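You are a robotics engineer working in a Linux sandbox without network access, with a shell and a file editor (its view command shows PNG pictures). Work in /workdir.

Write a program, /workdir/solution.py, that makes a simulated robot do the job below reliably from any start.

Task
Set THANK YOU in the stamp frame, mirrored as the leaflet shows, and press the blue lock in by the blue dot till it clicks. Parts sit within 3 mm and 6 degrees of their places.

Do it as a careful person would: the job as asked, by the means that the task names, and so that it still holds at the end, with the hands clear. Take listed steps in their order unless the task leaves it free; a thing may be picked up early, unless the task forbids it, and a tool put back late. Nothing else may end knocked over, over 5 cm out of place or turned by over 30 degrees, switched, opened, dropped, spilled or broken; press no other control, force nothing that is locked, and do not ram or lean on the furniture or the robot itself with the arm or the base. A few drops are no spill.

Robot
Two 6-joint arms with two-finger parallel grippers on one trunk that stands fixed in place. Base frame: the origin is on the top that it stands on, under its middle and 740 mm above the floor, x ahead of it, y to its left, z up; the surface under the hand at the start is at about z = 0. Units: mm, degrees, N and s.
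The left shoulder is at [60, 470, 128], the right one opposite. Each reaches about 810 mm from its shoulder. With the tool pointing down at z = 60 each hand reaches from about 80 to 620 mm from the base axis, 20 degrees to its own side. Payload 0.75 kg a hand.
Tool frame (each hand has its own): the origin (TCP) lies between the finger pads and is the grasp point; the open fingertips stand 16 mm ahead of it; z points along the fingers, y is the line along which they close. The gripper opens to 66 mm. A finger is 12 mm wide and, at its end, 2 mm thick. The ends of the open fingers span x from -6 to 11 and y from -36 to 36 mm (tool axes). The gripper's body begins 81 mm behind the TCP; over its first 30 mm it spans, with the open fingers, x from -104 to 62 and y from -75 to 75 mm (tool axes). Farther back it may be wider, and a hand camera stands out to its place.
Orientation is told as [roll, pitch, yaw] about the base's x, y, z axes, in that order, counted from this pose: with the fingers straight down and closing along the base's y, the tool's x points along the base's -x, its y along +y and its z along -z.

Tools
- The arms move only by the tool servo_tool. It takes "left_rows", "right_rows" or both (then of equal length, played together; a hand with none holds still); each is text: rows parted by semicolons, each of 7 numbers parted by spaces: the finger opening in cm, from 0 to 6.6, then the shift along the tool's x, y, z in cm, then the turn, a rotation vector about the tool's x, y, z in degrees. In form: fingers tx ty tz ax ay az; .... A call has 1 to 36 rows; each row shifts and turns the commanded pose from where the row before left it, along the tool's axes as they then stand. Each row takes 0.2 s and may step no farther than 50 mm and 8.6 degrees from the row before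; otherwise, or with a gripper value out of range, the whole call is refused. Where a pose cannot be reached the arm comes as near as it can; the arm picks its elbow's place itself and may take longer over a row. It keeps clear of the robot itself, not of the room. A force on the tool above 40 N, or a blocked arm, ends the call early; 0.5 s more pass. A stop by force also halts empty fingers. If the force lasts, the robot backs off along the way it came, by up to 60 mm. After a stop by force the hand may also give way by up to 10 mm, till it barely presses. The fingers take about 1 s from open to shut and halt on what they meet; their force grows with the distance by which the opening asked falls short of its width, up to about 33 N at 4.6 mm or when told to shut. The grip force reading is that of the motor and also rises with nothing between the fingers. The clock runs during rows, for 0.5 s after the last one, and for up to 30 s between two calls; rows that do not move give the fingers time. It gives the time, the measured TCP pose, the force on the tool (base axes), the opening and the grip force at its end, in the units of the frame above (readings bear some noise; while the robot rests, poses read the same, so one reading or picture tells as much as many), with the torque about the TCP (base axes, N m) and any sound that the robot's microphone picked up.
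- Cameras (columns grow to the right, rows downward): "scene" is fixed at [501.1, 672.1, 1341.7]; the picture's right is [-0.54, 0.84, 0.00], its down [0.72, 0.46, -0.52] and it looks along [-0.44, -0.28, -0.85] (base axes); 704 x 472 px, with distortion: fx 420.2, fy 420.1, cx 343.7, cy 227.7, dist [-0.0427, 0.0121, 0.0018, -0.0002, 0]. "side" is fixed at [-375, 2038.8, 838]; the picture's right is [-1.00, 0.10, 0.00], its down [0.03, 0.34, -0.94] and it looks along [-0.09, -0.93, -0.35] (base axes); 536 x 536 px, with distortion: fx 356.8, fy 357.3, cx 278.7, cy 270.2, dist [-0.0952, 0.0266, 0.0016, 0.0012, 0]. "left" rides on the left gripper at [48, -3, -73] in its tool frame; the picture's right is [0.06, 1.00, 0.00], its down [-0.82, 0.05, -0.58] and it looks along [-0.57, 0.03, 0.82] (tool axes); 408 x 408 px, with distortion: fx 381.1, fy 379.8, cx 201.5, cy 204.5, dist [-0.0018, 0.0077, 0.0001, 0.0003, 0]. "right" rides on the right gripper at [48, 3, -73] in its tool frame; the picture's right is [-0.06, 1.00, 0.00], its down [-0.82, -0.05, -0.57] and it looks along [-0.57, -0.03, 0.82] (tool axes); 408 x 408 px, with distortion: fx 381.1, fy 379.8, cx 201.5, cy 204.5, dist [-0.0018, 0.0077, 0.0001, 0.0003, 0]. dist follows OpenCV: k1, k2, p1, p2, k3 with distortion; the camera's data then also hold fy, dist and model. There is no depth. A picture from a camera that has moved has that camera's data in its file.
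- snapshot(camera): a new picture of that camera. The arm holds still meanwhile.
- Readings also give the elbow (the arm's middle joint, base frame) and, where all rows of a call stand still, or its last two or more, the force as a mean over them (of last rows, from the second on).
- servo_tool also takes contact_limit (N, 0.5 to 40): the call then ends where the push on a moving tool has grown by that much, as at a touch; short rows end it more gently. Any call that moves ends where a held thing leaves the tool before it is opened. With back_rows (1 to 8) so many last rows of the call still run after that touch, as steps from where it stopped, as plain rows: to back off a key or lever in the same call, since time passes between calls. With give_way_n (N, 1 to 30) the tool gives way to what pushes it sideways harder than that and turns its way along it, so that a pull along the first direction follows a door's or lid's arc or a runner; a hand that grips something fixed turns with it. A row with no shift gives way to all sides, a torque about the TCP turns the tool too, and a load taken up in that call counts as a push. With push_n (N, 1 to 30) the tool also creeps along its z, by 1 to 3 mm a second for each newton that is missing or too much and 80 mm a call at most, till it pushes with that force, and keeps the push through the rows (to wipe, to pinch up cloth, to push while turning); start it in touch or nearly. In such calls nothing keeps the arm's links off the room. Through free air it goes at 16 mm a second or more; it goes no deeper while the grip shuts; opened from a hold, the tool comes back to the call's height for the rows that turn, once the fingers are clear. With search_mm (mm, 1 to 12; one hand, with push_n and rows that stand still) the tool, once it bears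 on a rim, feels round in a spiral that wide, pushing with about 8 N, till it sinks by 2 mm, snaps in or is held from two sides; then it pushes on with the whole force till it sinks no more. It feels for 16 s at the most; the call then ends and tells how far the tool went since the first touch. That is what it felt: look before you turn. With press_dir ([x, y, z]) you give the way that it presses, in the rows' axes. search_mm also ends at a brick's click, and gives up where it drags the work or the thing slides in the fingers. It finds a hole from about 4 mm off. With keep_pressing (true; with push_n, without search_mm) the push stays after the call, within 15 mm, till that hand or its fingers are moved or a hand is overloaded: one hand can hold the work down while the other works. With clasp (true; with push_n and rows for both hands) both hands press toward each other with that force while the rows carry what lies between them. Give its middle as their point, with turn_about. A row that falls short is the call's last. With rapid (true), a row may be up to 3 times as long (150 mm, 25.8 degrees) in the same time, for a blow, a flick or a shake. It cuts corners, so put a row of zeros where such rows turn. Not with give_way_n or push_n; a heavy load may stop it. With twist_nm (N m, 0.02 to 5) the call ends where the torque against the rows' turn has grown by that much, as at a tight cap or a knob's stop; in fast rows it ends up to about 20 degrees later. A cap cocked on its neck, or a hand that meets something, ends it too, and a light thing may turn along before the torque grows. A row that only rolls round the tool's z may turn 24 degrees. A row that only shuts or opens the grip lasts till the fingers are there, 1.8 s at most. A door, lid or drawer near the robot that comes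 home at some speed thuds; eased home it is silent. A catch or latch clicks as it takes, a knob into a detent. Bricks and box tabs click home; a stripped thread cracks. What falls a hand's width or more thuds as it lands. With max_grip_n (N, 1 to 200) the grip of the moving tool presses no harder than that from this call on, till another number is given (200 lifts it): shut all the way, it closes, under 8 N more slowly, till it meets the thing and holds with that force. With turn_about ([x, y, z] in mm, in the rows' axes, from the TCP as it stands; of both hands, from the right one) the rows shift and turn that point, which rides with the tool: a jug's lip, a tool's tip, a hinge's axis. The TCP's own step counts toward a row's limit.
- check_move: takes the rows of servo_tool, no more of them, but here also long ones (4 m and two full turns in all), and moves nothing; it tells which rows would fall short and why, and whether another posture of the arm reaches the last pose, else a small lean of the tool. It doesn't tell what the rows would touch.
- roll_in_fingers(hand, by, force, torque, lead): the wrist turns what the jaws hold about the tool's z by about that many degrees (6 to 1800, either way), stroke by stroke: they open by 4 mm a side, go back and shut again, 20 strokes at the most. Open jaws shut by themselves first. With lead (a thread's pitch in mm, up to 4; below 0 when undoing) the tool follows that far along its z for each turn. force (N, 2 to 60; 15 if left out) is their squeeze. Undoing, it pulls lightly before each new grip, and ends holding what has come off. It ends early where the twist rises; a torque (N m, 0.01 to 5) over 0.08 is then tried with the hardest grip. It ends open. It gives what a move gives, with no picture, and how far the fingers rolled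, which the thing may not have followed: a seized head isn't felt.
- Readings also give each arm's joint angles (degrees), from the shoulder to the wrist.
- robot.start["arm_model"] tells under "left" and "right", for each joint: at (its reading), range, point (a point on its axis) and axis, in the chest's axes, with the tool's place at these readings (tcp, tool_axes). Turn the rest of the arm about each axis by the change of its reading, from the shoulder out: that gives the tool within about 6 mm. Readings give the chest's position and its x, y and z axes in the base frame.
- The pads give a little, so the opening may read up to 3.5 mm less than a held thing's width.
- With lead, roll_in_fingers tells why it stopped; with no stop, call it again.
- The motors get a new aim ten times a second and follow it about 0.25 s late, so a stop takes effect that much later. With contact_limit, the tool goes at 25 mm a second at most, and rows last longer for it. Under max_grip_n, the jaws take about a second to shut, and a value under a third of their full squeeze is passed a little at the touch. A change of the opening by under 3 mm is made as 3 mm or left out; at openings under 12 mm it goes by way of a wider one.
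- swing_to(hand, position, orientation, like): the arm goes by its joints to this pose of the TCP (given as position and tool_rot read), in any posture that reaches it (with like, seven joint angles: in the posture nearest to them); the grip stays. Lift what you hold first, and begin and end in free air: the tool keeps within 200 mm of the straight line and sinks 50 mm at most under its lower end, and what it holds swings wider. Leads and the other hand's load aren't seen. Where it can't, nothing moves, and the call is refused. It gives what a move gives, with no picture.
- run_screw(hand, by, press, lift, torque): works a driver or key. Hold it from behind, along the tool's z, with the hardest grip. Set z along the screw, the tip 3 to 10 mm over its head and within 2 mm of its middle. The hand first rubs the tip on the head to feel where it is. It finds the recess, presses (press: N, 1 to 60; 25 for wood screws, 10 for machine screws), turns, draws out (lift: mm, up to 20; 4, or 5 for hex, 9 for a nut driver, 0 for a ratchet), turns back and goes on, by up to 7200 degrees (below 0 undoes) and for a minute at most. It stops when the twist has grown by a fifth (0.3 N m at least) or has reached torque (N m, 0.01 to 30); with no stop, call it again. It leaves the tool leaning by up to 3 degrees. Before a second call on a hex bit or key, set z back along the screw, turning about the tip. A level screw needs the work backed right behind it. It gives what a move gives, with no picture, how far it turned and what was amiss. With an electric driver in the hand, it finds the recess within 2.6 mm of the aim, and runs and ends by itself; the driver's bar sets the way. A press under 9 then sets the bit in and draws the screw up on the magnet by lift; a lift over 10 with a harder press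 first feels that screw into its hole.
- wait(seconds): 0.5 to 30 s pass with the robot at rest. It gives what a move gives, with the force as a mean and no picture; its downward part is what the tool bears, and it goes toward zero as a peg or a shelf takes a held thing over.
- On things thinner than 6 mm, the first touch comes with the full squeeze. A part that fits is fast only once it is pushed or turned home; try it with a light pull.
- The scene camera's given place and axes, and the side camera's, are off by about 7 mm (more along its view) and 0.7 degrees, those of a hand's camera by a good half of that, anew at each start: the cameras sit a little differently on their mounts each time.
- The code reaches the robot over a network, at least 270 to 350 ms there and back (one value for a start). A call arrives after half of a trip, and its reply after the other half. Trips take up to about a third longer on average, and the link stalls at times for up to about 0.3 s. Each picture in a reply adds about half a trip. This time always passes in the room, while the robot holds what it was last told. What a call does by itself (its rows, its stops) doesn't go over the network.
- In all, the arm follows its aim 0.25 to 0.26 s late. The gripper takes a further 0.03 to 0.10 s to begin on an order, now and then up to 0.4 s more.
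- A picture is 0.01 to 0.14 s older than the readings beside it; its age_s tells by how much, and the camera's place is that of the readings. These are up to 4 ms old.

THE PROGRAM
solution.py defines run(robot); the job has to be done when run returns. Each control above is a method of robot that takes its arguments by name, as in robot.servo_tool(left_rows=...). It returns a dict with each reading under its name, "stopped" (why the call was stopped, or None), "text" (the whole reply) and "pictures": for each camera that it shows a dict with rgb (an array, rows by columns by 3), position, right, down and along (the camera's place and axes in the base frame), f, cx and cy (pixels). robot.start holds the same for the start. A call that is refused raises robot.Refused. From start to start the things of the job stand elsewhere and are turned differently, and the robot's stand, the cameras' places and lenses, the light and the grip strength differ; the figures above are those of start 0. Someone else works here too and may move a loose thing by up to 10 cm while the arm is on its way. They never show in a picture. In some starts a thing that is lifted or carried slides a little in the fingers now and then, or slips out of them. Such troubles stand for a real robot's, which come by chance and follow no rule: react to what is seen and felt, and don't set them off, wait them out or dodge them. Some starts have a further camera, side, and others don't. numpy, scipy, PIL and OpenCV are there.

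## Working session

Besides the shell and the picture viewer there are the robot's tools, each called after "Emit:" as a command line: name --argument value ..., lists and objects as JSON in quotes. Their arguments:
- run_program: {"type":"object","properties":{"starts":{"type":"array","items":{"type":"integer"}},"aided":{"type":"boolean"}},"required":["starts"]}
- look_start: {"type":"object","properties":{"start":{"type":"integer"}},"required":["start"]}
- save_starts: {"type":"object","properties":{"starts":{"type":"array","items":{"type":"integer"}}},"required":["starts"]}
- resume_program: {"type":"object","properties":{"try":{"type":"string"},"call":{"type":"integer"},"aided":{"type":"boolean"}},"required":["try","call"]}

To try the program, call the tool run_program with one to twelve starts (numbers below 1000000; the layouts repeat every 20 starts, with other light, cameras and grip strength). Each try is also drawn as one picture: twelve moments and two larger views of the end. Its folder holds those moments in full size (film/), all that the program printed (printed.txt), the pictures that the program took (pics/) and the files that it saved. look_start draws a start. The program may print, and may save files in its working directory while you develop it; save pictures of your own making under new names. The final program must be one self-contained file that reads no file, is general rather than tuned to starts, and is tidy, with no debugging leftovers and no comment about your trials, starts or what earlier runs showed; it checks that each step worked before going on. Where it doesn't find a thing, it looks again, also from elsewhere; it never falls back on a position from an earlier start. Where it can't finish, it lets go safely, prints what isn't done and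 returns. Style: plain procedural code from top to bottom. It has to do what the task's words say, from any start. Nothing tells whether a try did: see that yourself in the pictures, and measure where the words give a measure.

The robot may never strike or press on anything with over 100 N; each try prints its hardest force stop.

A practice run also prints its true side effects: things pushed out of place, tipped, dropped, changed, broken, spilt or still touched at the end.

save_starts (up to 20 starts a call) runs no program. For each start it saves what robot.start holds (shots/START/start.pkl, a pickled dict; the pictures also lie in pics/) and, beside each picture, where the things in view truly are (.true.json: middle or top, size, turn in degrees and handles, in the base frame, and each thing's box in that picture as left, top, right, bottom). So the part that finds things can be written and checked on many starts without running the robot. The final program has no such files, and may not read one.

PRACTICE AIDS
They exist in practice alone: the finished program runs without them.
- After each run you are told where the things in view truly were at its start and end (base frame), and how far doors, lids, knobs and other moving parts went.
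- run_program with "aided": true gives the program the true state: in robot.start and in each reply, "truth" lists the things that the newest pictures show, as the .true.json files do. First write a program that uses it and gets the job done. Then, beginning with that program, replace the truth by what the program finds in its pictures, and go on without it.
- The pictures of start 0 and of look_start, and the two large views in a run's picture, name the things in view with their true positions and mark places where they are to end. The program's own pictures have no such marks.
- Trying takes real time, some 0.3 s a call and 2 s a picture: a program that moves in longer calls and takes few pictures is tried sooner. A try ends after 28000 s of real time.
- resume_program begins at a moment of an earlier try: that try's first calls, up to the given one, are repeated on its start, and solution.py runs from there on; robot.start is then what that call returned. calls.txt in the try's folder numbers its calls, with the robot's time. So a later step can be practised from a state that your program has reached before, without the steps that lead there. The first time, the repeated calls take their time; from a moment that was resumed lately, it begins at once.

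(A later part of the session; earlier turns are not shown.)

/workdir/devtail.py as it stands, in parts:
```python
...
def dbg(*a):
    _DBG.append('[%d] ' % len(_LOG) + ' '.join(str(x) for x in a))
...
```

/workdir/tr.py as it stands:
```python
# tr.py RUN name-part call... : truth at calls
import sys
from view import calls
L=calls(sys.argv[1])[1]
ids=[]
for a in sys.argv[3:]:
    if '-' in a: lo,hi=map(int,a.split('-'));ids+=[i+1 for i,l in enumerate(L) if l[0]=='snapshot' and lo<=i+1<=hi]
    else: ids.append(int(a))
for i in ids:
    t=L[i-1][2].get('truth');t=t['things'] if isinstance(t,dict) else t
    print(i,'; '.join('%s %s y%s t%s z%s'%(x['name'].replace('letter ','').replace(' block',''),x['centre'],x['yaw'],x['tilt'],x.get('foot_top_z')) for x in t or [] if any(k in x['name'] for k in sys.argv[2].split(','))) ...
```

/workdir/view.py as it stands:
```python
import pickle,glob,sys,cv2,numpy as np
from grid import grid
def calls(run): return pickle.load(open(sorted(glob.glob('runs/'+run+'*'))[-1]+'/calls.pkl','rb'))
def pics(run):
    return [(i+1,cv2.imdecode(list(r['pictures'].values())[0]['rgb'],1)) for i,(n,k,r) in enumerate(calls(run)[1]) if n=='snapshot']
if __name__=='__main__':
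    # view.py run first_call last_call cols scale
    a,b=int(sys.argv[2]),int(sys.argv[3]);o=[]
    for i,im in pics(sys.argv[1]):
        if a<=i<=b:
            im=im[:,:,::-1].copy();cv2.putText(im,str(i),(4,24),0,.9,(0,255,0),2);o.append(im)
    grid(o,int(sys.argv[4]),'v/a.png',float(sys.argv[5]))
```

Emit:
run_program --starts '[42,43,44,48]' --aided true

```text
start 42: the program ran to its end; ended at 859 s after 399 calls; force stops 0; side effects: none; picture: runs/015_start42/film.png
truly, at the start (base frame, mm): letter u block middle [432.0, 185.0, 29.0], turned 25.0 degrees; letter o block middle [409.0, -129.0, 29.0], turned -79.0 degrees; letter y block middle [456.0, -8.0, 29.0], turned -93.0 degrees; spacer block middle [414.0, -19.0, 26.0], turned -118.0 degrees; letter k block middle [317.0, -270.0, 10.0], turned 71.0 degrees; letter n block middle [341.0, 275.0, 29.0], turned 175.0 degrees; letter a block middle [482.0, 144.0, 29.0], turned -24.0 degrees; letter h block middle [386.0, 77.0, 29.0], turned -170.0 degrees; letter t block middle [472.0, 90.0, 29.0], turned 172.0 degrees; type lock middle [430.0, 89.0, 20.0], turned 30.0 degrees; letter e block middle [360.0, 180.0, 29.0], turned -82.0 degrees; letter l block middle [360.0, -120.0, 29.0], turned -82.0 degrees; stamp frame middle [280.0, 30.0, 25.0], turned -90.0 degrees; type board middle [355.0, 30.0, 10.0], turned -90.0 degrees; letter w block middle [435.0, -85.0, 29.0], turned -86.0 degrees; leaflet middle [623.0, 32.0, 133.0], turned -91.0 degrees
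truly, at the end (base frame, mm): letter u block middle [286.0, 71.0, 41.0], turned -89.0 degrees; letter o block middle [287.0, 48.0, 41.0], turned -89.0 degrees; letter y block middle [287.0, 24.0, 41.0], turned -89.0 degrees; spacer block middle [287.0, 6.0, 38.0], turned -89.0 degrees; letter k block middle [287.0, -9.0, 41.0], turned -89.0 degrees; letter n block middle [288.0, -30.0, 41.0], turned 91.0 degrees; letter a block middle [288.0, -53.0, 41.0], turned -89.0 degrees; letter h block middle [288.0, -75.0, 41.0], turned 91.0 degrees; letter t block middle [289.0, -94.0, 41.0], turned -89.0 degrees; type lock middle [286.0, 91.0, 39.0], turned 89.0 degrees; yellow tea towel middle [363.0, -392.0, 8.0], its own corners [[211.0, -347.0, 1.0], [213.0, -478.0, 1.0], [258.0, -437.0, 6.0], [424.0, -284.0, 1.0]], 35% lying open; letter e block middle [364.0, 153.0, 29.0], turned -80.0 degrees; letter l block middle [368.0, -147.0, 29.0], turned -80.0 degrees; orange t-shirt middle [131.0, 728.0, 32.0], its own corners (two of the hem, then the upper outer ends) [[135.0, 649.0, 1.0], [127.0, 721.0, 1.0], [229.0, 777.0, 1.0], [54.0, 673.0, 1.0]], the middle of its top edge [153.0, 812.0, 5.0], 20% lying open; letter w block middle [442.0, -111.0, 29.0], turned -85.0 degrees
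THANK YOU is set and the lock has clicked.
calls 399 pics 142 cpu 112

start 43: the program ran to its end; ended at 1934 s after 942 calls; force stops 22, the hardest at 49 N; side effects: none; picture: runs/015_start43/film.png
truly, at the start (base frame, mm): letter u block middle [355.0, 245.0, 29.0], turned -86.0 degrees; letter o block middle [367.0, 33.0, 29.0], turned 158.0 degrees; letter y block middle [407.0, -187.0, 29.0], turned -137.0 degrees; spacer block middle [397.0, -72.0, 26.0], turned 16.0 degrees; letter k block middle [342.0, -36.0, 29.0], turned 42.0 degrees; letter n block middle [230.0, 8.0, 29.0], turned 178.0 degrees; letter a block middle [361.0, 333.0, 12.0], turned 38.0 degrees; letter h block middle [428.0, -23.0, 29.0], turned -120.0 degrees; letter t block middle [472.0, 85.0, 29.0], turned -80.0 degrees; type lock middle [386.0, 83.0, 20.0], turned 145.0 degrees; letter l block middle [360.0, -120.0, 29.0], turned -82.0 degrees; letter w block middle [435.0, -85.0, 29.0], turned -86.0 degrees; stamp frame middle [280.0, 30.0, 25.0], turned -90.0 degrees; type board middle [355.0, 30.0, 10.0], turned -90.0 degrees; letter e block middle [360.0, 180.0, 29.0], turned -82.0 degrees; leaflet middle [622.0, -49.0, 133.0], turned -90.0 degrees
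truly, at the end (base frame, mm): letter u block middle [391.0, 89.0, 23.0], turned -1.0 degrees; letter o block middle [283.0, 69.0, 44.0], turned 1.0 degrees; letter y block middle [286.0, 43.0, 41.0], turned -89.0 degrees; spacer block middle [286.0, 25.0, 38.0], turned 89.0 degrees; letter k block middle [286.0, 4.0, 41.0], turned -89.0 degrees; letter n block middle [286.0, -17.0, 41.0], turned 91.0 degrees; letter a block middle [286.0, -40.0, 41.0], turned -89.0 degrees; letter h block middle [286.0, -62.0, 41.0], turned -89.0 degrees; letter t block middle [286.0, -81.0, 41.0], turned -89.0 degrees; type lock middle [472.0, 80.0, 27.0], turned -141.0 degrees; yellow tea towel middle [363.0, -392.0, 8.0], its own corners [[211.0, -347.0, 1.0], [213.0, -478.0, 1.0], [258.0, -437.0, 6.0], [424.0, -284.0, 1.0]], 35% lying open; letter e block middle [363.0, 163.0, 29.0], turned -81.0 degrees; orange t-shirt middle [131.0, 728.0, 32.0], its own corners (two of the hem, then the upper outer ends) [[136.0, 649.0, 1.0], [127.0, 721.0, 1.0], [229.0, 777.0, 1.0], [54.0, 673.0, 1.0]], the middle of its top edge [153.0, 812.0, 5.0], 20% lying open; letter l block middle [366.0, -137.0, 29.0], turned -81.0 degrees; letter w block middle [440.0, -101.0, 29.0], turned -86.0 degrees
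Not done: not set: O, U, lock
calls 942 pics 276 cpu 207

start 44: the program ran to its end; ended at 1724 s after 837 calls; force stops 0; side effects: none; picture: runs/015_start44/film.png
truly, at the start (base frame, mm): letter u block middle [419.0, -14.0, 29.0], turned -40.0 degrees; letter o block middle [429.0, -293.0, 16.0], turned 16.0 degrees; letter y block middle [461.0, -136.0, 29.0], turned 118.0 degrees; spacer block middle [374.0, -237.0, 26.0], turned -87.0 degrees; letter k block middle [195.0, -142.0, 17.0], turned 15.0 degrees; letter n block middle [169.0, 36.0, 14.0], turned -131.0 degrees; letter a block middle [406.0, 148.0, 29.0], turned 140.0 degrees; letter h block middle [482.0, 6.0, 29.0], turned -39.0 degrees; letter t block middle [351.0, -27.0, 29.0], turned 28.0 degrees; type lock middle [414.0, 49.0, 20.0], turned -96.0 degrees; letter l block middle [360.0, -120.0, 29.0], turned -82.0 degrees; letter e block middle [360.0, 180.0, 29.0], turned -82.0 degrees; letter w block middle [435.0, -85.0, 29.0], turned -86.0 degrees; stamp frame middle [280.0, 30.0, 25.0], turned -90.0 degrees; type board middle [355.0, 30.0, 10.0], turned -90.0 degrees; leaflet middle [621.0, 47.0, 133.0], turned -91.0 degrees
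truly, at the end (base frame, mm): letter u block middle [422.0, -23.0, 29.0], turned -40.0 degrees; letter o block middle [471.0, 136.0, 26.0], turned 100.0 degrees; letter y block middle [284.0, 44.0, 41.0], turned -90.0 degrees; spacer block middle [284.0, 26.0, 38.0], turned -90.0 degrees; letter k block middle [284.0, 11.0, 41.0], turned -89.0 degrees; letter n block middle [285.0, -10.0, 41.0], turned -89.0 degrees; letter a block middle [285.0, -33.0, 41.0], turned -89.0 degrees; type lock middle [416.0, 40.0, 20.0], turned -98.0 degrees; yellow tea towel middle [363.0, -392.0, 8.0], its own corners [[211.0, -347.0, 1.0], [213.0, -478.0, 1.0], [258.0, -437.0, 6.0], [424.0, -284.0, 1.0]], 35% lying open; letter e block middle [362.0, 170.0, 29.0], turned -81.0 degrees; orange t-shirt middle [122.0, 728.0, 29.0], its own corners (two of the hem, then the upper outer ends) [[136.0, 649.0, 1.0], [127.0, 721.0, 1.0], [230.0, 778.0, 1.0], [54.0, 673.0, 1.0]], the middle of its top edge [153.0, 813.0, 5.0], 20% lying open; letter l block middle [363.0, -130.0, 29.0], turned -81.0 degrees; letter w block middle [438.0, -94.0, 29.0], turned -86.0 degrees
Not done: not set: O, U, lock
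calls 837 pics 297 cpu 229

start 48: the program ran to its end; ended at 2162 s after 1102 calls; force stops 0; side effects: none; picture: runs/015_start48/film.png
truly, at the start (base frame, mm): letter u block middle [355.0, 245.0, 29.0], turned -86.0 degrees; letter o block middle [467.0, 57.0, 29.0], turned 98.0 degrees; letter y block middle [385.0, -211.0, 29.0], turned -52.0 degrees; spacer block middle [425.0, 140.0, 26.0], turned 97.0 degrees; letter k block middle [196.0, -103.0, 17.0], turned 37.0 degrees; letter n block middle [296.0, 290.0, 29.0], turned -28.0 degrees; letter a block middle [471.0, 11.0, 29.0], turned -30.0 degrees; letter h block middle [420.0, -135.0, 29.0], turned -146.0 degrees; letter t block middle [406.0, 95.0, 29.0], turned 70.0 degrees; type lock middle [404.0, -1.0, 20.0], turned 78.0 degrees; letter l block middle [360.0, -120.0, 29.0], turned -82.0 degrees; letter e block middle [360.0, 180.0, 29.0], turned -82.0 degrees; letter w block middle [435.0, -85.0, 29.0], turned -86.0 degrees; stamp frame middle [280.0, 30.0, 25.0], turned -90.0 degrees; type board middle [355.0, 30.0, 10.0], turned -90.0 degrees; yellow tea towel middle [363.0, -392.0, 8.0], its own corners [[211.0, -347.0, 1.0], [213.0, -478.0, 1.0], [258.0, -437.0, 6.0], [424.0, -284.0, 1.0]], 35% lying open
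truly, at the end (base frame, mm): letter u block middle [356.0, 230.0, 29.0], turned -85.0 degrees; letter o block middle [471.0, 44.0, 29.0], turned 98.0 degrees; letter y block middle [392.0, -226.0, 29.0], turned -50.0 degrees; letter k block middle [463.0, 197.0, 29.0], turned -162.0 degrees; letter n block middle [286.0, -16.0, 41.0], turned 91.0 degrees; letter a block middle [286.0, -39.0, 41.0], turned -89.0 degrees; letter h block middle [286.0, -61.0, 41.0], turned 91.0 degrees; letter t block middle [287.0, -80.0, 41.0], turned -89.0 degrees; type lock middle [409.0, -15.0, 20.0], turned 81.0 degrees; yellow tea towel middle [363.0, -392.0, 8.0], its own corners [[211.0, -347.0, 1.0], [213.0, -478.0, 1.0], [258.0, -437.0, 6.0], [424.0, -284.0, 1.0]], 35% lying open; letter e block middle [362.0, 165.0, 29.0], turned -81.0 degrees; orange t-shirt middle [131.0, 728.0, 32.0], its own corners (two of the hem, then the upper outer ends) [[136.0, 649.0, 1.0], [127.0, 721.0, 1.0], [229.0, 777.0, 1.0], [54.0, 673.0, 1.0]], the middle of its top edge [153.0, 812.0, 5.0], 20% lying open; letter l block middle [366.0, -135.0, 29.0], turned -81.0 degrees; letter w block middle [440.0, -99.0, 29.0], turned -85.0 degrees
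Not done: not set: K, spacer, Y, O, U, lock
calls 1102 pics 377 cpu 290
```

```bash
cd /workdir && cat > brief.sh <<'EOF'
#!/bin/sh
# brief.sh RUN : one line per work step
awk '/SURVEY/{next} /WORK/{if(l)print l; l=$0; sub(/WORK /,"",l); next} /ENTER/{l=l" E:"$NF} /PICK FAILED/{l=l" PICKFAIL"} /NONE/{l=l" NONE"} /PUT/{l=l" PUT"$NF} /STOPPED/{l=l" STOP"} /SEARCH/{l=l" SEARCH"} /EXAMINED/{l=l" EXAM"} /PRESS/{l=l" PRESS"} /heard/{l=l" "$NF} /HANGS/{l=l" HANGS"} /RELEASED/{l=l" c"$4} /REFUSED/{l=l" REFUSED"} /out of reach/{l=l" REACH"} END{print l}' runs/$1*/dbg.txt | sed 's/  */ /g; s/\[ /[/g'
EOF
chmod +x brief.sh; for s in 42 44 48; do echo == $s; ./brief.sh 015_start$s | head -24; done
```

```text
== 42
[65] T 0 T[477. 86.9 28.2] ln0 s0.77 t=160 E:True c1
[84] H 0 H[390.2 74.4 28.5] ln0 s0.71 t=197 PICKFAIL
[86] H 1 None t=203 EXAM
[93] H 2 None t=219 SEARCH
[95] H 3 H[362.8 7.6 28.8] ln0 s0.75 t=226 E:True c2
[118] A 0 A[490.2 141.8 29.3] ln0 s0.81 t=268 E:True c3
[137] N 0 N[344.6 281.4 34.2] ln23 s0.52 t=306 E:True c4
[158] K 0 K[323. -275.1 9.4] ln0 s0.63 t=347 PUT1.0 c4
[176] K 1 K[371.1 47.7 22.5] ln0 s0.54 t=387 PUT0.0 c4
[194] K 2 K[289.6 244.5 29.4] ln0 s0.43 t=435 E:True c5
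[212] spacer 0 spacer[419. -21.8 26.3] ln0 s0.82 t=472 E:True c5
[236] spacer 1 spacer[250.3 10.7 30.2] ln26 s0.54 t=518 E:True c5
[257] spacer 2 spacer[284. 27.3 42. ] ln1 s0.46 t=553
[259] spacer 3 spacer[284. 27.3 42. ] ln1 s0.46 t=560
[261] Y 0 Y[460.6 -9.2 28.8] ln0 s0.72 t=565 E:True c7
[285] O 0 O[412.9 -130.8 28.2] ln0 s0.68 t=615 E:True c8
[306] U 0 U[439.2 180.8 28.8] ln0 s0.64 t=656 E:True c9
[331] lock 0 lock[434.6 81. 20.1] ln0 s0.76 t=705 PUT0.0 c9
[350] lock 1 lock[474.8 88.7 29.8] ln1 s0.82 t=751 E:True c9
[388] lock 2 lock[290.3 87.6 41. ] ln0 s0.68 t=831 PRESS snap']
== 44
[65] T 0 T[355.5 -27.8 28.5] ln0 s0.83 t=154 E:True c1
[87] H 0 H[487.4 3.3 27.4] ln0 s0.82 t=197 E:True c1
[106] H 1 None t=233 NONE PICKFAIL
[106] H 2 None t=233 NONE PICKFAIL
[106] H 3 None t=233 NONE PICKFAIL
[106] H 4 None t=233 EXAM
[112] H 5 None t=251 EXAM PUT1.0 c1
[134] H 6 None t=300 EXAM
[136] H 7 None t=309 EXAM
[138] H 8 None t=314 EXAM PUT1.0 c1
[163] H 9 None t=375 EXAM
[169] H 10 None t=393 SEARCH
[173] H 11 H[287.9 -45.7 40. ] ln0 s0.50 t=402
[175] H 12 H[287.9 -45.7 40. ] ln0 s0.50 t=408
[177] A 0 A[411. 145. 28.3] ln0 s0.81 t=413 E:True c3
[198] N 0 N[174. 33.3 14.1] ln0 s0.77 t=453 PICKFAIL
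[215] N 1 N[173.8 32.1 14.3] ln0 s0.68 t=491 PICKFAIL
[231] N 2 N[173.7 32.7 15.6] ln0 s0.82 t=522 PICKFAIL
[248] N 3 N[173.6 32.4 14.8] ln0 s0.71 t=561 PICKFAIL
[264] N 4 N[173.4 33.5 15. ] ln0 s0.67 t=612 PICKFAIL
[280] N 5 N[173.1 33.6 15.2] ln1 s0.71 t=659 PUT1.0 c3
[307] N 6 N[349.9 266.3 29.2] ln1 s0.75 t=716 PUT0.0 c3
[322] N 7 N[329.1 266.7 30.7] ln0 s0.60 t=750 E:True c4
[347] K 0 K[200.3 -144.5 17.2] ln0 s0.68 t=794 E:True c5
== 48
[65] T 0 T[409.3 98.1 28.2] ln0 s0.74 t=157 E:True c1
[84] H 0 H[423.7 -132.3 28.3] ln0 s0.77 t=194 PICKFAIL
[86] H 1 H[423.7 -132.3 28.3] ln0 s0.77 t=200 NONE PICKFAIL
[86] H 2 H[423.7 -132.3 28.3] ln0 s0.77 t=200 NONE PICKFAIL
[86] H 3 H[423.7 -132.3 28.3] ln0 s0.77 t=200 PUT0.0 c1
[106] H 4 H[348.8 -28.2 28.3] ln0 s0.80 t=243 PUT0.0 c1
[127] H 5 H[348.2 -27.7 28. ] ln0 s0.81 t=277 E:True c2
[150] A 0 A[475. 14.8 29.1] ln0 s0.79 t=317 E:True c3
[174] N 0 N[298.3 293.2 28.5] ln0 s0.82 t=362 c3 PICKFAIL
[183] N 1 N[298.3 293.2 28.5] ln0 s0.82 t=378 NONE PICKFAIL
[185] N 2 N[298.3 293.2 28.5] ln0 s0.82 t=382 NONE PICKFAIL
[185] N 3 N[298.3 293.2 28.5] ln0 s0.82 t=382 E:True c4
[203] K 0 K[199.1 -101.5 16.5] ln0 s0.71 t=416 E:True c5
[223] spacer 0 spacer[429. 143.1 26.4] ln0 s0.45 t=460 E:True c5
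[244] spacer 1 spacer[286.5 26.7 32.3] ln12 s0.44 t=503 E:True c4
[268] K 1 K[285.9 40.9 40.6] ln0 s0.35 t=555 E:False PUT0.0 c4
[307] K 2 K[468. 254. 28.8] ln0 s0.73 t=632 E:False PUT0.0 c4
[340] K 3 K[467.2 181.1 28.3] ln0 s0.71 t=696 E:False PUT0.0 c4
[376] K 4 K[468.2 202.3 28.1] ln0 s0.64 t=763 E:False PUT0.0 c4
[409] K 5 K[466.6 241.7 28.1] ln0 s0.70 t=826 E:False PUT0.0 c4
[442] K 6 K[466.6 240.7 27.8] ln0 s0.82 t=889 E:False PUT0.0 c4
[474] K 7 K[468.1 222.3 27.7] ln0 s0.73 t=956 E:False PUT0.0 c4
[511] K 8 K[466.7 180.8 28.2] ln0 s0.79 t=1030 E:False PUT0.0 c4
[545] K 9 K[468.5 161.6 27.9] ln0 s0.77 t=1100 E:False PUT0.0 c4
```

```bash
cd /workdir && ./brief.sh 015_start43; python tr.py 015_start42 frame 60-400 | awk '{print $1,$4,$5}' | awk '{k=$2 $3; if(k!=p) printf "%s:%s ", $1,k; p=k}'
```

```text
[65] T 0 T[473.1 85.4 28.5] ln0 s0.79 t=152 E:True c1
[85] H 0 H[429.7 -22.8 28.3] ln0 s0.65 t=188 PICKFAIL
[88] H 1 H[431. -22.8 28.9] ln0 s0.75 t=198 E:True c2
[108] A 0 None t=234 EXAM
[115] A 1 A[360.8 331.8 13.3] ln0 s0.74 t=254 PUT0.0 c2
[132] A 2 A[464.6 267.4 29.2] ln0 s0.63 t=295 E:True c3
[155] N 0 N[232.1 5.8 28.7] ln0 s0.75 t=342 E:True c4
[177] K 0 K[344.6 -42.4 28.2] ln0 s0.50 t=387 E:True c5
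[196] spacer 0 spacer[399.5 -72.5 27.8] ln0 s0.76 t=427 E:True c5
[215] spacer 1 spacer[281.5 35.9 39.5] ln1 s0.45 t=462
[217] Y 0 Y[410.3 -186.7 28.4] ln0 s0.69 t=469 E:True c7
[238] O 0 O[369.7 33.3 28.6] ln1 s0.71 t=508 E:True c8
[258] U 0 U[355.6 246.8 29.4] ln0 s0.68 t=549 E:True c9
[277] lock 0 lock[388.3 79.4 19.5] ln0 s0.76 t=581 PUT0.0 c9
[306] lock 1 lock[342.6 270.2 28.5] ln0 s0.67 t=661 E:False PUT0.0 c9
[353] lock 2 lock[465.5 93.2 28.4] ln0 s0.91 t=750 E:False PUT0.0 c9
[387] lock 3 lock[402.9 55.3 27.1] ln0 s0.81 t=826 PUT0.0 c9
[403] lock 4 lock[403.2 35.5 27.2] ln0 s0.80 t=854 E:True c9
[457] lock 5 lock[278.4 119.6 40.8] ln0 s0.68 t=944 PRESS STOP
[472] lock 6 lock[278.4 119.6 40.8] ln0 s0.68 t=973 PRESS STOP STOP
[487] lock 7 lock[278.4 119.6 40.8] ln0 s0.68 t=1001 PRESS STOP STOP
[502] lock 8 lock[278.4 119.6 40.8] ln0 s0.68 t=1030 PRESS STOP STOP
[516] lock 9 lock[278.4 119.6 40.8] ln0 s0.68 t=1057 PRESS STOP STOP
[530] lock 10 lock[278.4 119.6 40.8] ln0 s0.68 t=1084 PRESS STOP
[544] lock 11 lock[278.4 119.6 40.8] ln0 s0.68 t=1112 PRESS STOP STOP
[558] lock 12 lock[278.4 119.6 40.8] ln0 s0.68 t=1139 PRESS STOP STOP
[572] lock 13 lock[278.4 119.6 40.8] ln0 s0.68 t=1166 PRESS STOP STOP
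[587] lock 14 lock[278.4 119.6 40.8] ln0 s0.68 t=1194 PRESS STOP STOP
[601] lock 15 lock[278.4 119.6 40.8] ln0 s0.68 t=1221 PRESS STOP STOP
[615] lock 16 lock[278.4 119.6 40.8] ln0 s0.68 t=1248 PRESS STOP STOP
[630] lock 17 lock[278.4 119.6 40.8] ln0 s0.68 t=1276 E:False PUT0.0 c9
[671] lock 18 lock[448.9 71. 27.4] ln2 s0.79 t=1350 E:False PUT0.0 c8
[692] U 1 None t=1392 SEARCH
[694] U 2 U[283.8 112.6 44.5] ln34 s0.74 t=1397 PUT0.0 c8
[710] U 3 U[304.4 271. 30.3] ln0 s0.71 t=1429 PICKFAIL
[715] U 4 None t=1441 EXAM
[717] U 5 U[303.8 270.7 30. ] ln0 s0.81 t=1444 PICKFAIL
[722] U 6 None t=1454 EXAM
[724] U 7 U[303.9 270.7 30.3] ln0 s0.81 t=1457 PICKFAIL
[729] U 8 None t=1468 SEARCH
[731] U 9 U[303.3 271.2 29.1] ln0 s0.81 t=1470 E:True c9
[749] lock 19 lock[442.4 273.3 28.2] ln1 s0.82 t=1502 PUT1.0 c9
[772] lock 20 lock[472. 79.9 28.1] ln0 s0.62 t=1550 PUT0.0 c9
[789] lock 21 lock[454.2 61.3 28.2] ln0 s0.79 t=1586 PUT0.0 c9
[814] lock 22 lock[310. 258.6 28.5] ln0 s0.53 t=1647 E:False PUT0.0 c9
[862] lock 23 lock[454.6 80.5 28.1] ln0 s0.87 t=1732 E:False PUT0.0 c8
[890] U 10 U[286.6 91.2 41.5] ln0 s0.50 t=1784
[892] U 11 None t=1788 EXAM PUT1.0 c7
[915] O 1 O[284.9 59. 39.5] ln0 s0.50 t=1850
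[917] O 2 O[284.9 59. 39.5] ln0 s0.50 t=1854 PICKFAIL
[920] O 3 None t=1864 PICKFAIL
[922] O 4 None t=1868 PICKFAIL
[924] O 5 None t=1872 EXAM PICKFAIL
[937] O 6 None t=1911 PICKFAIL
[940] O 7 O[284.7 68.3 45. ] ln38 s0.56 t=1921 NONE PICKFAIL
[940] O 8 O[284.7 68.3 45. ] ln38 s0.56 t=1921 NONE PICKFAIL
[940] O 9 O[284.7 68.3 45. ] ln38 s0.56 t=1921 NONE PICKFAIL
[940] O 10 O[284.7 68.3 45. ] ln38 s0.56 t=1921 NONE PICKFAIL
[940] O 11 O[284.7 68.3 45. ] ln38 s0.56 t=1921 NONE PICKFAIL
[940] O 12 O[284.7 68.3 45. ] ln38 s0.56 t=1921 NONE PICKFAIL
[940] O 13 O[284.7 68.3 45. ] ln38 s0.56 t=1921 NONE PICKFAIL
[940] O 14 O[284.7 68.3 45. ] ln38 s0.56 t=1921 NONE PICKFAIL
[940] O 15 O[284.7 68.3 45. ] ln38 s0.56 t=1921 NONE PICKFAIL
[940] O 16 O[284.7 68.3 45. ] ln38 s0.56 t=1921 NONE PICKFAIL
[940] O 17 O[284.7 68.3 45. ] ln38 s0.56 t=1921 NONE PICKFAIL
[940] O 18 O[284.7 68.3 45. ] ln38 s0.56 t=1921 NONE PICKFAIL
[940] O 19 O[284.7 68.3 45. ] ln38 s0.56 t=1921 NONE PICKFAIL
[940] O 20 O[284.7 68.3 45. ] ln38 s0.56 t=1921 NONE PICKFAIL
[940] O 21 O[284.7 68.3 45. ] ln38 s0.56 t=1921 NONE PICKFAIL
[940] O 22 O[284.7 68.3 45. ] ln38 s0.56 t=1921 NONE PICKFAIL
[940] O 23 O[284.7 68.3 45. ] ln38 s0.56 t=1921 NONE PICKFAIL
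61:[280.0,30.0, 81:[281.0,28.0, 209:[282.0,28.0, 236:[281.0,28.0, 252:[279.0,25.0, 254:[279.0,20.0, 282:[279.0,18.0, 324:[280.0,18.0, 326:[281.0,15.0, 328:[283.0,8.0, 331:[282.0,7.0, 372:[283.0,6.0, 377:[283.0,5.0, 380:[284.0,5.0, 383:[286.0,0.0, 388:[287.0,-2.0, 
```

```bash
cd /workdir && cat > seg.sh <<'EOF'
#!/bin/sh
# seg.sh RUN lo hi
awk -F'[][]' -v a=$2 -v b=$3 '$2>=a && $2<=b' runs/$1*/dbg.txt | sed 's/  */ /g; s/\[ /[/g; s/\. / /g; s/\.\]/]/g' | cut -c1-170
EOF
chmod +x seg.sh; ./seg.sh 015_start42 222 259; python tr.py 015_start42 spacer,frame,"letter k" 226-259; python rep.py 015_start42 224-261
```

```text
[222] travel right [67 48 40 1 92 -21] err [0.1 0.6 -0.9 0 0.4 0.2] tcp [279 50 94]
[223] grip 0.82 change [0.1 -0 -0.1 0 0 0.1] at [0.5 -0.1 2.4] w 26.7
[223] frame True [0.7 0.6 1.5 -0.2]
[224] glide [287 41 61] miss [-0.2 0.8 3.7 0.3 0.1 0.2] F [14 32 2]
[225] glide [287 41 61] miss [0.9 -0.1 -0.1 0.1 -0.1 -0.2] F [3 7 7]
[226] glide [287 41 61] miss [-1.2 1.6 0 0.2 -0.2 -0 ] F [-11 -28 -4]
[227] glide [287 41 61] miss [-1.2 -1.1 0.2 -0.4 0.1 0.2] F [-1 -2 -2]
[228] grip 0.80 change [-0 0 -0 0 -0 0] at [0.5 -0.1 2.4] w 26.7
[228] line_up [-6.2 -0.5 18.5 -0.1 -0.3 0.2]
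[229] glide [287 41 45] miss [0.3 -0.3 -2.2 -0.3 0.3 -0.6] F [7 16 11]
[229] ENTER True
[230] glide [287 31 41] miss [-0.2 2.2 2.2 0.2 -0.3 0.2] F [12 28 1]
[231] grip 0.91 change [3.1 -0 -2.1 0 11.7 -0 ] at [3.6 -0.1 0.3] w 26.7
[231] line_up [3 0 3.1 0.3 -11.5 0.1]
[232] glide [287 32 39] miss [0 3 5.3 0.6 -0.5 0.2] F [10 24 -0]
[233] grip 0.90 change [-0.3 0 2 0 9.1 -0 ] at [3.2 -0.1 2.3] w 26.7
[233] line_up [0.1 -0.4 1.4 0.5 -8.5 0.4]
[234] fingers 41 -> 40.9
[235] glide [286 26 71] miss [2 1.2 -0 0.1 -0.4 0.1] F [-0 -0 -9]
[236] RELEASED count 5 
[236] WORK spacer 1 spacer[250.3 10.7 30.2] ln26 s0.54 t=518
[236] grasp spacer[286.5 32.2 40.9] ln8 s0.46 right ax1 tilt 7 c0.5 d1.0 s6.1 off [2.5 6 ]
[237] travel right [65 38 58 3 78 -23] err [0.3 0.1 0 -0.2 -0.4 0 ] tcp [278 38 97]
[238] grasp spacer[286.5 32.2 40.9] ln8 s0.46 right ax1 tilt 1 c0.2 d1.2 s6.0 off [2.5 4 ]
[239] glide [286 35 61] miss [-0.5 0.7 0.1 0.1 -0.2 0.2] F [-11 -27 -3]
[240] grasp spacer[286.5 32.2 40.9] ln8 s0.46 right ax1 tilt 1 c0.9 d0.4 s6.0 off [2.5 6 ]
[241] glide [286 35 47] miss [-0.3 0.8 -1.3 -0.1 -0.1 -0.1] F [-0 1 5]
[242] fingers 0 -> 26.7
[243] glide [286 35 89] miss [1.1 0.7 -0.5 0.1 0.1 0.1] F [-14 -29 -6]
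[244] grip 0.81 change [-6.2 -0.1 -1.3 0 -7.4 -0.1] at [-2.9 -0.1 3.5] w 26.7
[245] glide [287 37 62] miss [-0.9 0.9 -1 -0 0.2 -0.1] F [14 32 1]
[246] glide [287 37 62] miss [-0.6 -0.6 -1 -0.3 0.1 -0.1] F [0 1 -7]
[247] grip 0.78 change [-0.1 -0 0.1 0 0 -0 ] at [-3 -0.1 3.5] w 26.7
[247] line_up [-6.3 -0.2 17.7 -0.1 -0.4 -0.2]
[248] glide [287 37 46] miss [0.6 0.7 2.2 0.4 -0.2 0.3] F [6 11 4]
[248] ENTER True
[249] glide [287 28 42] miss [-0.8 4.2 3.2 0.9 -0.1 0.5] F [12 31 1]
[250] grip 0.91 change [0 -0 0.3 0 1.3 -0 ] at [-2.9 -0.1 3.8] w 26.7
[250] frame True [-0.8 -1.3 0 0.2]
[250] line_up [-3 -0.3 1.6 0.1 -0.4 0.3]
[251] glide [286 25 41] miss [-1.9 4.7 4.6 0.9 -0 0.3] F [11 31 1]
[252] grip 0.91 change [-0 -0 0.1 0 0.3 -0 ] at [-2.9 -0.1 3.9] w 26.7
[252] frame True [-1.2 -3 0.1 0.5]
[252] line_up [-3.2 -0.2 2.2 0.1 0.5 -0.2]
[253] glide [285 20 40] miss [-0.5 4.5 5.2 1.2 -0.5 0.3] F [10 30 2]
[254] grip 0.91 change [0 -0 0 0 0.2 -0 ] at [-2.9 -0.1 3.9] w 26.7
[254] frame True [-0.2 -5.1 -0.3 0 ]
[254] line_up [-3.4 -0.4 2.3 0.4 1 0.2]
[255] fingers 41 -> 40.9
[256] glide [288 19 70] miss [0.9 0.6 1.5 0.1 -0 -0.1] F [-1 -1 -8]
[257] frame True [0.1 2.6 -0.2 -0.1]
[257] RELEASED count 5 
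[257] WORK spacer 2 spacer[284 27.3 42 ] ln1 s0.46 t=553
[258] travel right [66 44 45 -5 83 -145] err [0.2 0.6 -1.1 -0 0.6 -0 ] tcp [310 56 112]
[259] WORK spacer 3 spacer[284 27.3 42 ] ln1 s0.46 t=560
228 spacer [282.0, 42.0, 56.0] y-90.0 t1 z[41.0, 70.0]; k [282.0, 21.0, 41.0] y-90.0 t0 z[24.0, 59.0]; stamp frame [282.0, 28.0, 25.0] y-90.0 t0 z[12.0, 38.0]
231 spacer [282.0, 36.0, 38.0] y-90.0 t1 z[24.0, 52.0]; k [282.0, 20.0, 42.0] y-90.0 t0 z[24.0, 59.0]; stamp frame [282.0, 28.0, 25.0] y-90.0 t0 z[12.0, 38.0]
233 spacer [281.0, 38.0, 39.0] y-90.0 t13 z[24.0, 54.0]; k [282.0, 20.0, 42.0] y-90.0 t1 z[24.0, 59.0]; stamp frame [282.0, 28.0, 25.0] y-90.0 t0 z[12.0, 38.0]
236 spacer [281.0, 41.0, 38.0] y-90.0 t0 z[24.0, 52.0]; k [281.0, 21.0, 41.0] y-90.0 t0 z[24.0, 59.0]; stamp frame [281.0, 28.0, 25.0] y-90.0 t0 z[12.0, 38.0]
238 spacer [281.0, 41.0, 38.0] y-90.0 t0 z[24.0, 52.0]; k [281.0, 21.0, 41.0] y-90.0 t0 z[24.0, 59.0]; stamp frame [281.0, 28.0, 25.0] y-90.0 t0 z[12.0, 38.0]
240 spacer [281.0, 41.0, 38.0] y-90.0 t0 z[24.0, 52.0]; k [281.0, 21.0, 41.0] y-90.0 t0 z[24.0, 59.0]; stamp frame [281.0, 28.0, 25.0] y-90.0 t0 z[12.0, 38.0]
244 spacer [283.0, 42.0, 83.0] y-90.0 t0 z[69.0, 97.0]; k [281.0, 21.0, 41.0] y-90.0 t0 z[24.0, 59.0]; stamp frame [281.0, 28.0, 25.0] y-90.0 t0 z[12.0, 38.0]
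247 spacer [282.0, 42.0, 55.0] y-90.0 t1 z[41.0, 69.0]; k [281.0, 21.0, 41.0] y-90.0 t0 z[24.0, 59.0]; stamp frame [281.0, 28.0, 25.0] y-90.0 t0 z[12.0, 38.0]
250 spacer [281.0, 38.0, 39.0] y-90.0 t2 z[25.0, 53.0]; k [281.0, 19.0, 42.0] y-90.0 t1 z[24.0, 59.0]; stamp frame [281.0, 28.0, 25.0] y-90.0 t0 z[12.0, 38.0]
252 spacer [279.0, 35.0, 40.0] y-90.0 t3 z[25.0, 54.0]; k [279.0, 17.0, 42.0] y-89.0 t2 z[24.0, 60.0]; stamp frame [279.0, 25.0, 25.0] y-89.0 t0 z[12.0, 38.0]
254 spacer [279.0, 30.0, 40.0] y-89.0 t4 z[26.0, 54.0]; k [279.0, 12.0, 42.0] y-89.0 t2 z[24.0, 60.0]; stamp frame [279.0, 20.0, 25.0] y-89.0 t0 z[12.0, 38.0]
257 spacer [280.0, 31.0, 38.0] y-89.0 t0 z[24.0, 52.0]; k [279.0, 15.0, 41.0] y-89.0 t0 z[24.0, 59.0]; stamp frame [279.0, 20.0, 25.0] y-89.0 t0 z[12.0, 38.0]
259 spacer [280.0, 31.0, 38.0] y-89.0 t0 z[24.0, 52.0]; k [279.0, 15.0, 41.0] y-89.0 t0 z[24.0, 59.0]; stamp frame [279.0, 20.0, 25.0] y-89.0 t0 z[12.0, 38.0]
```

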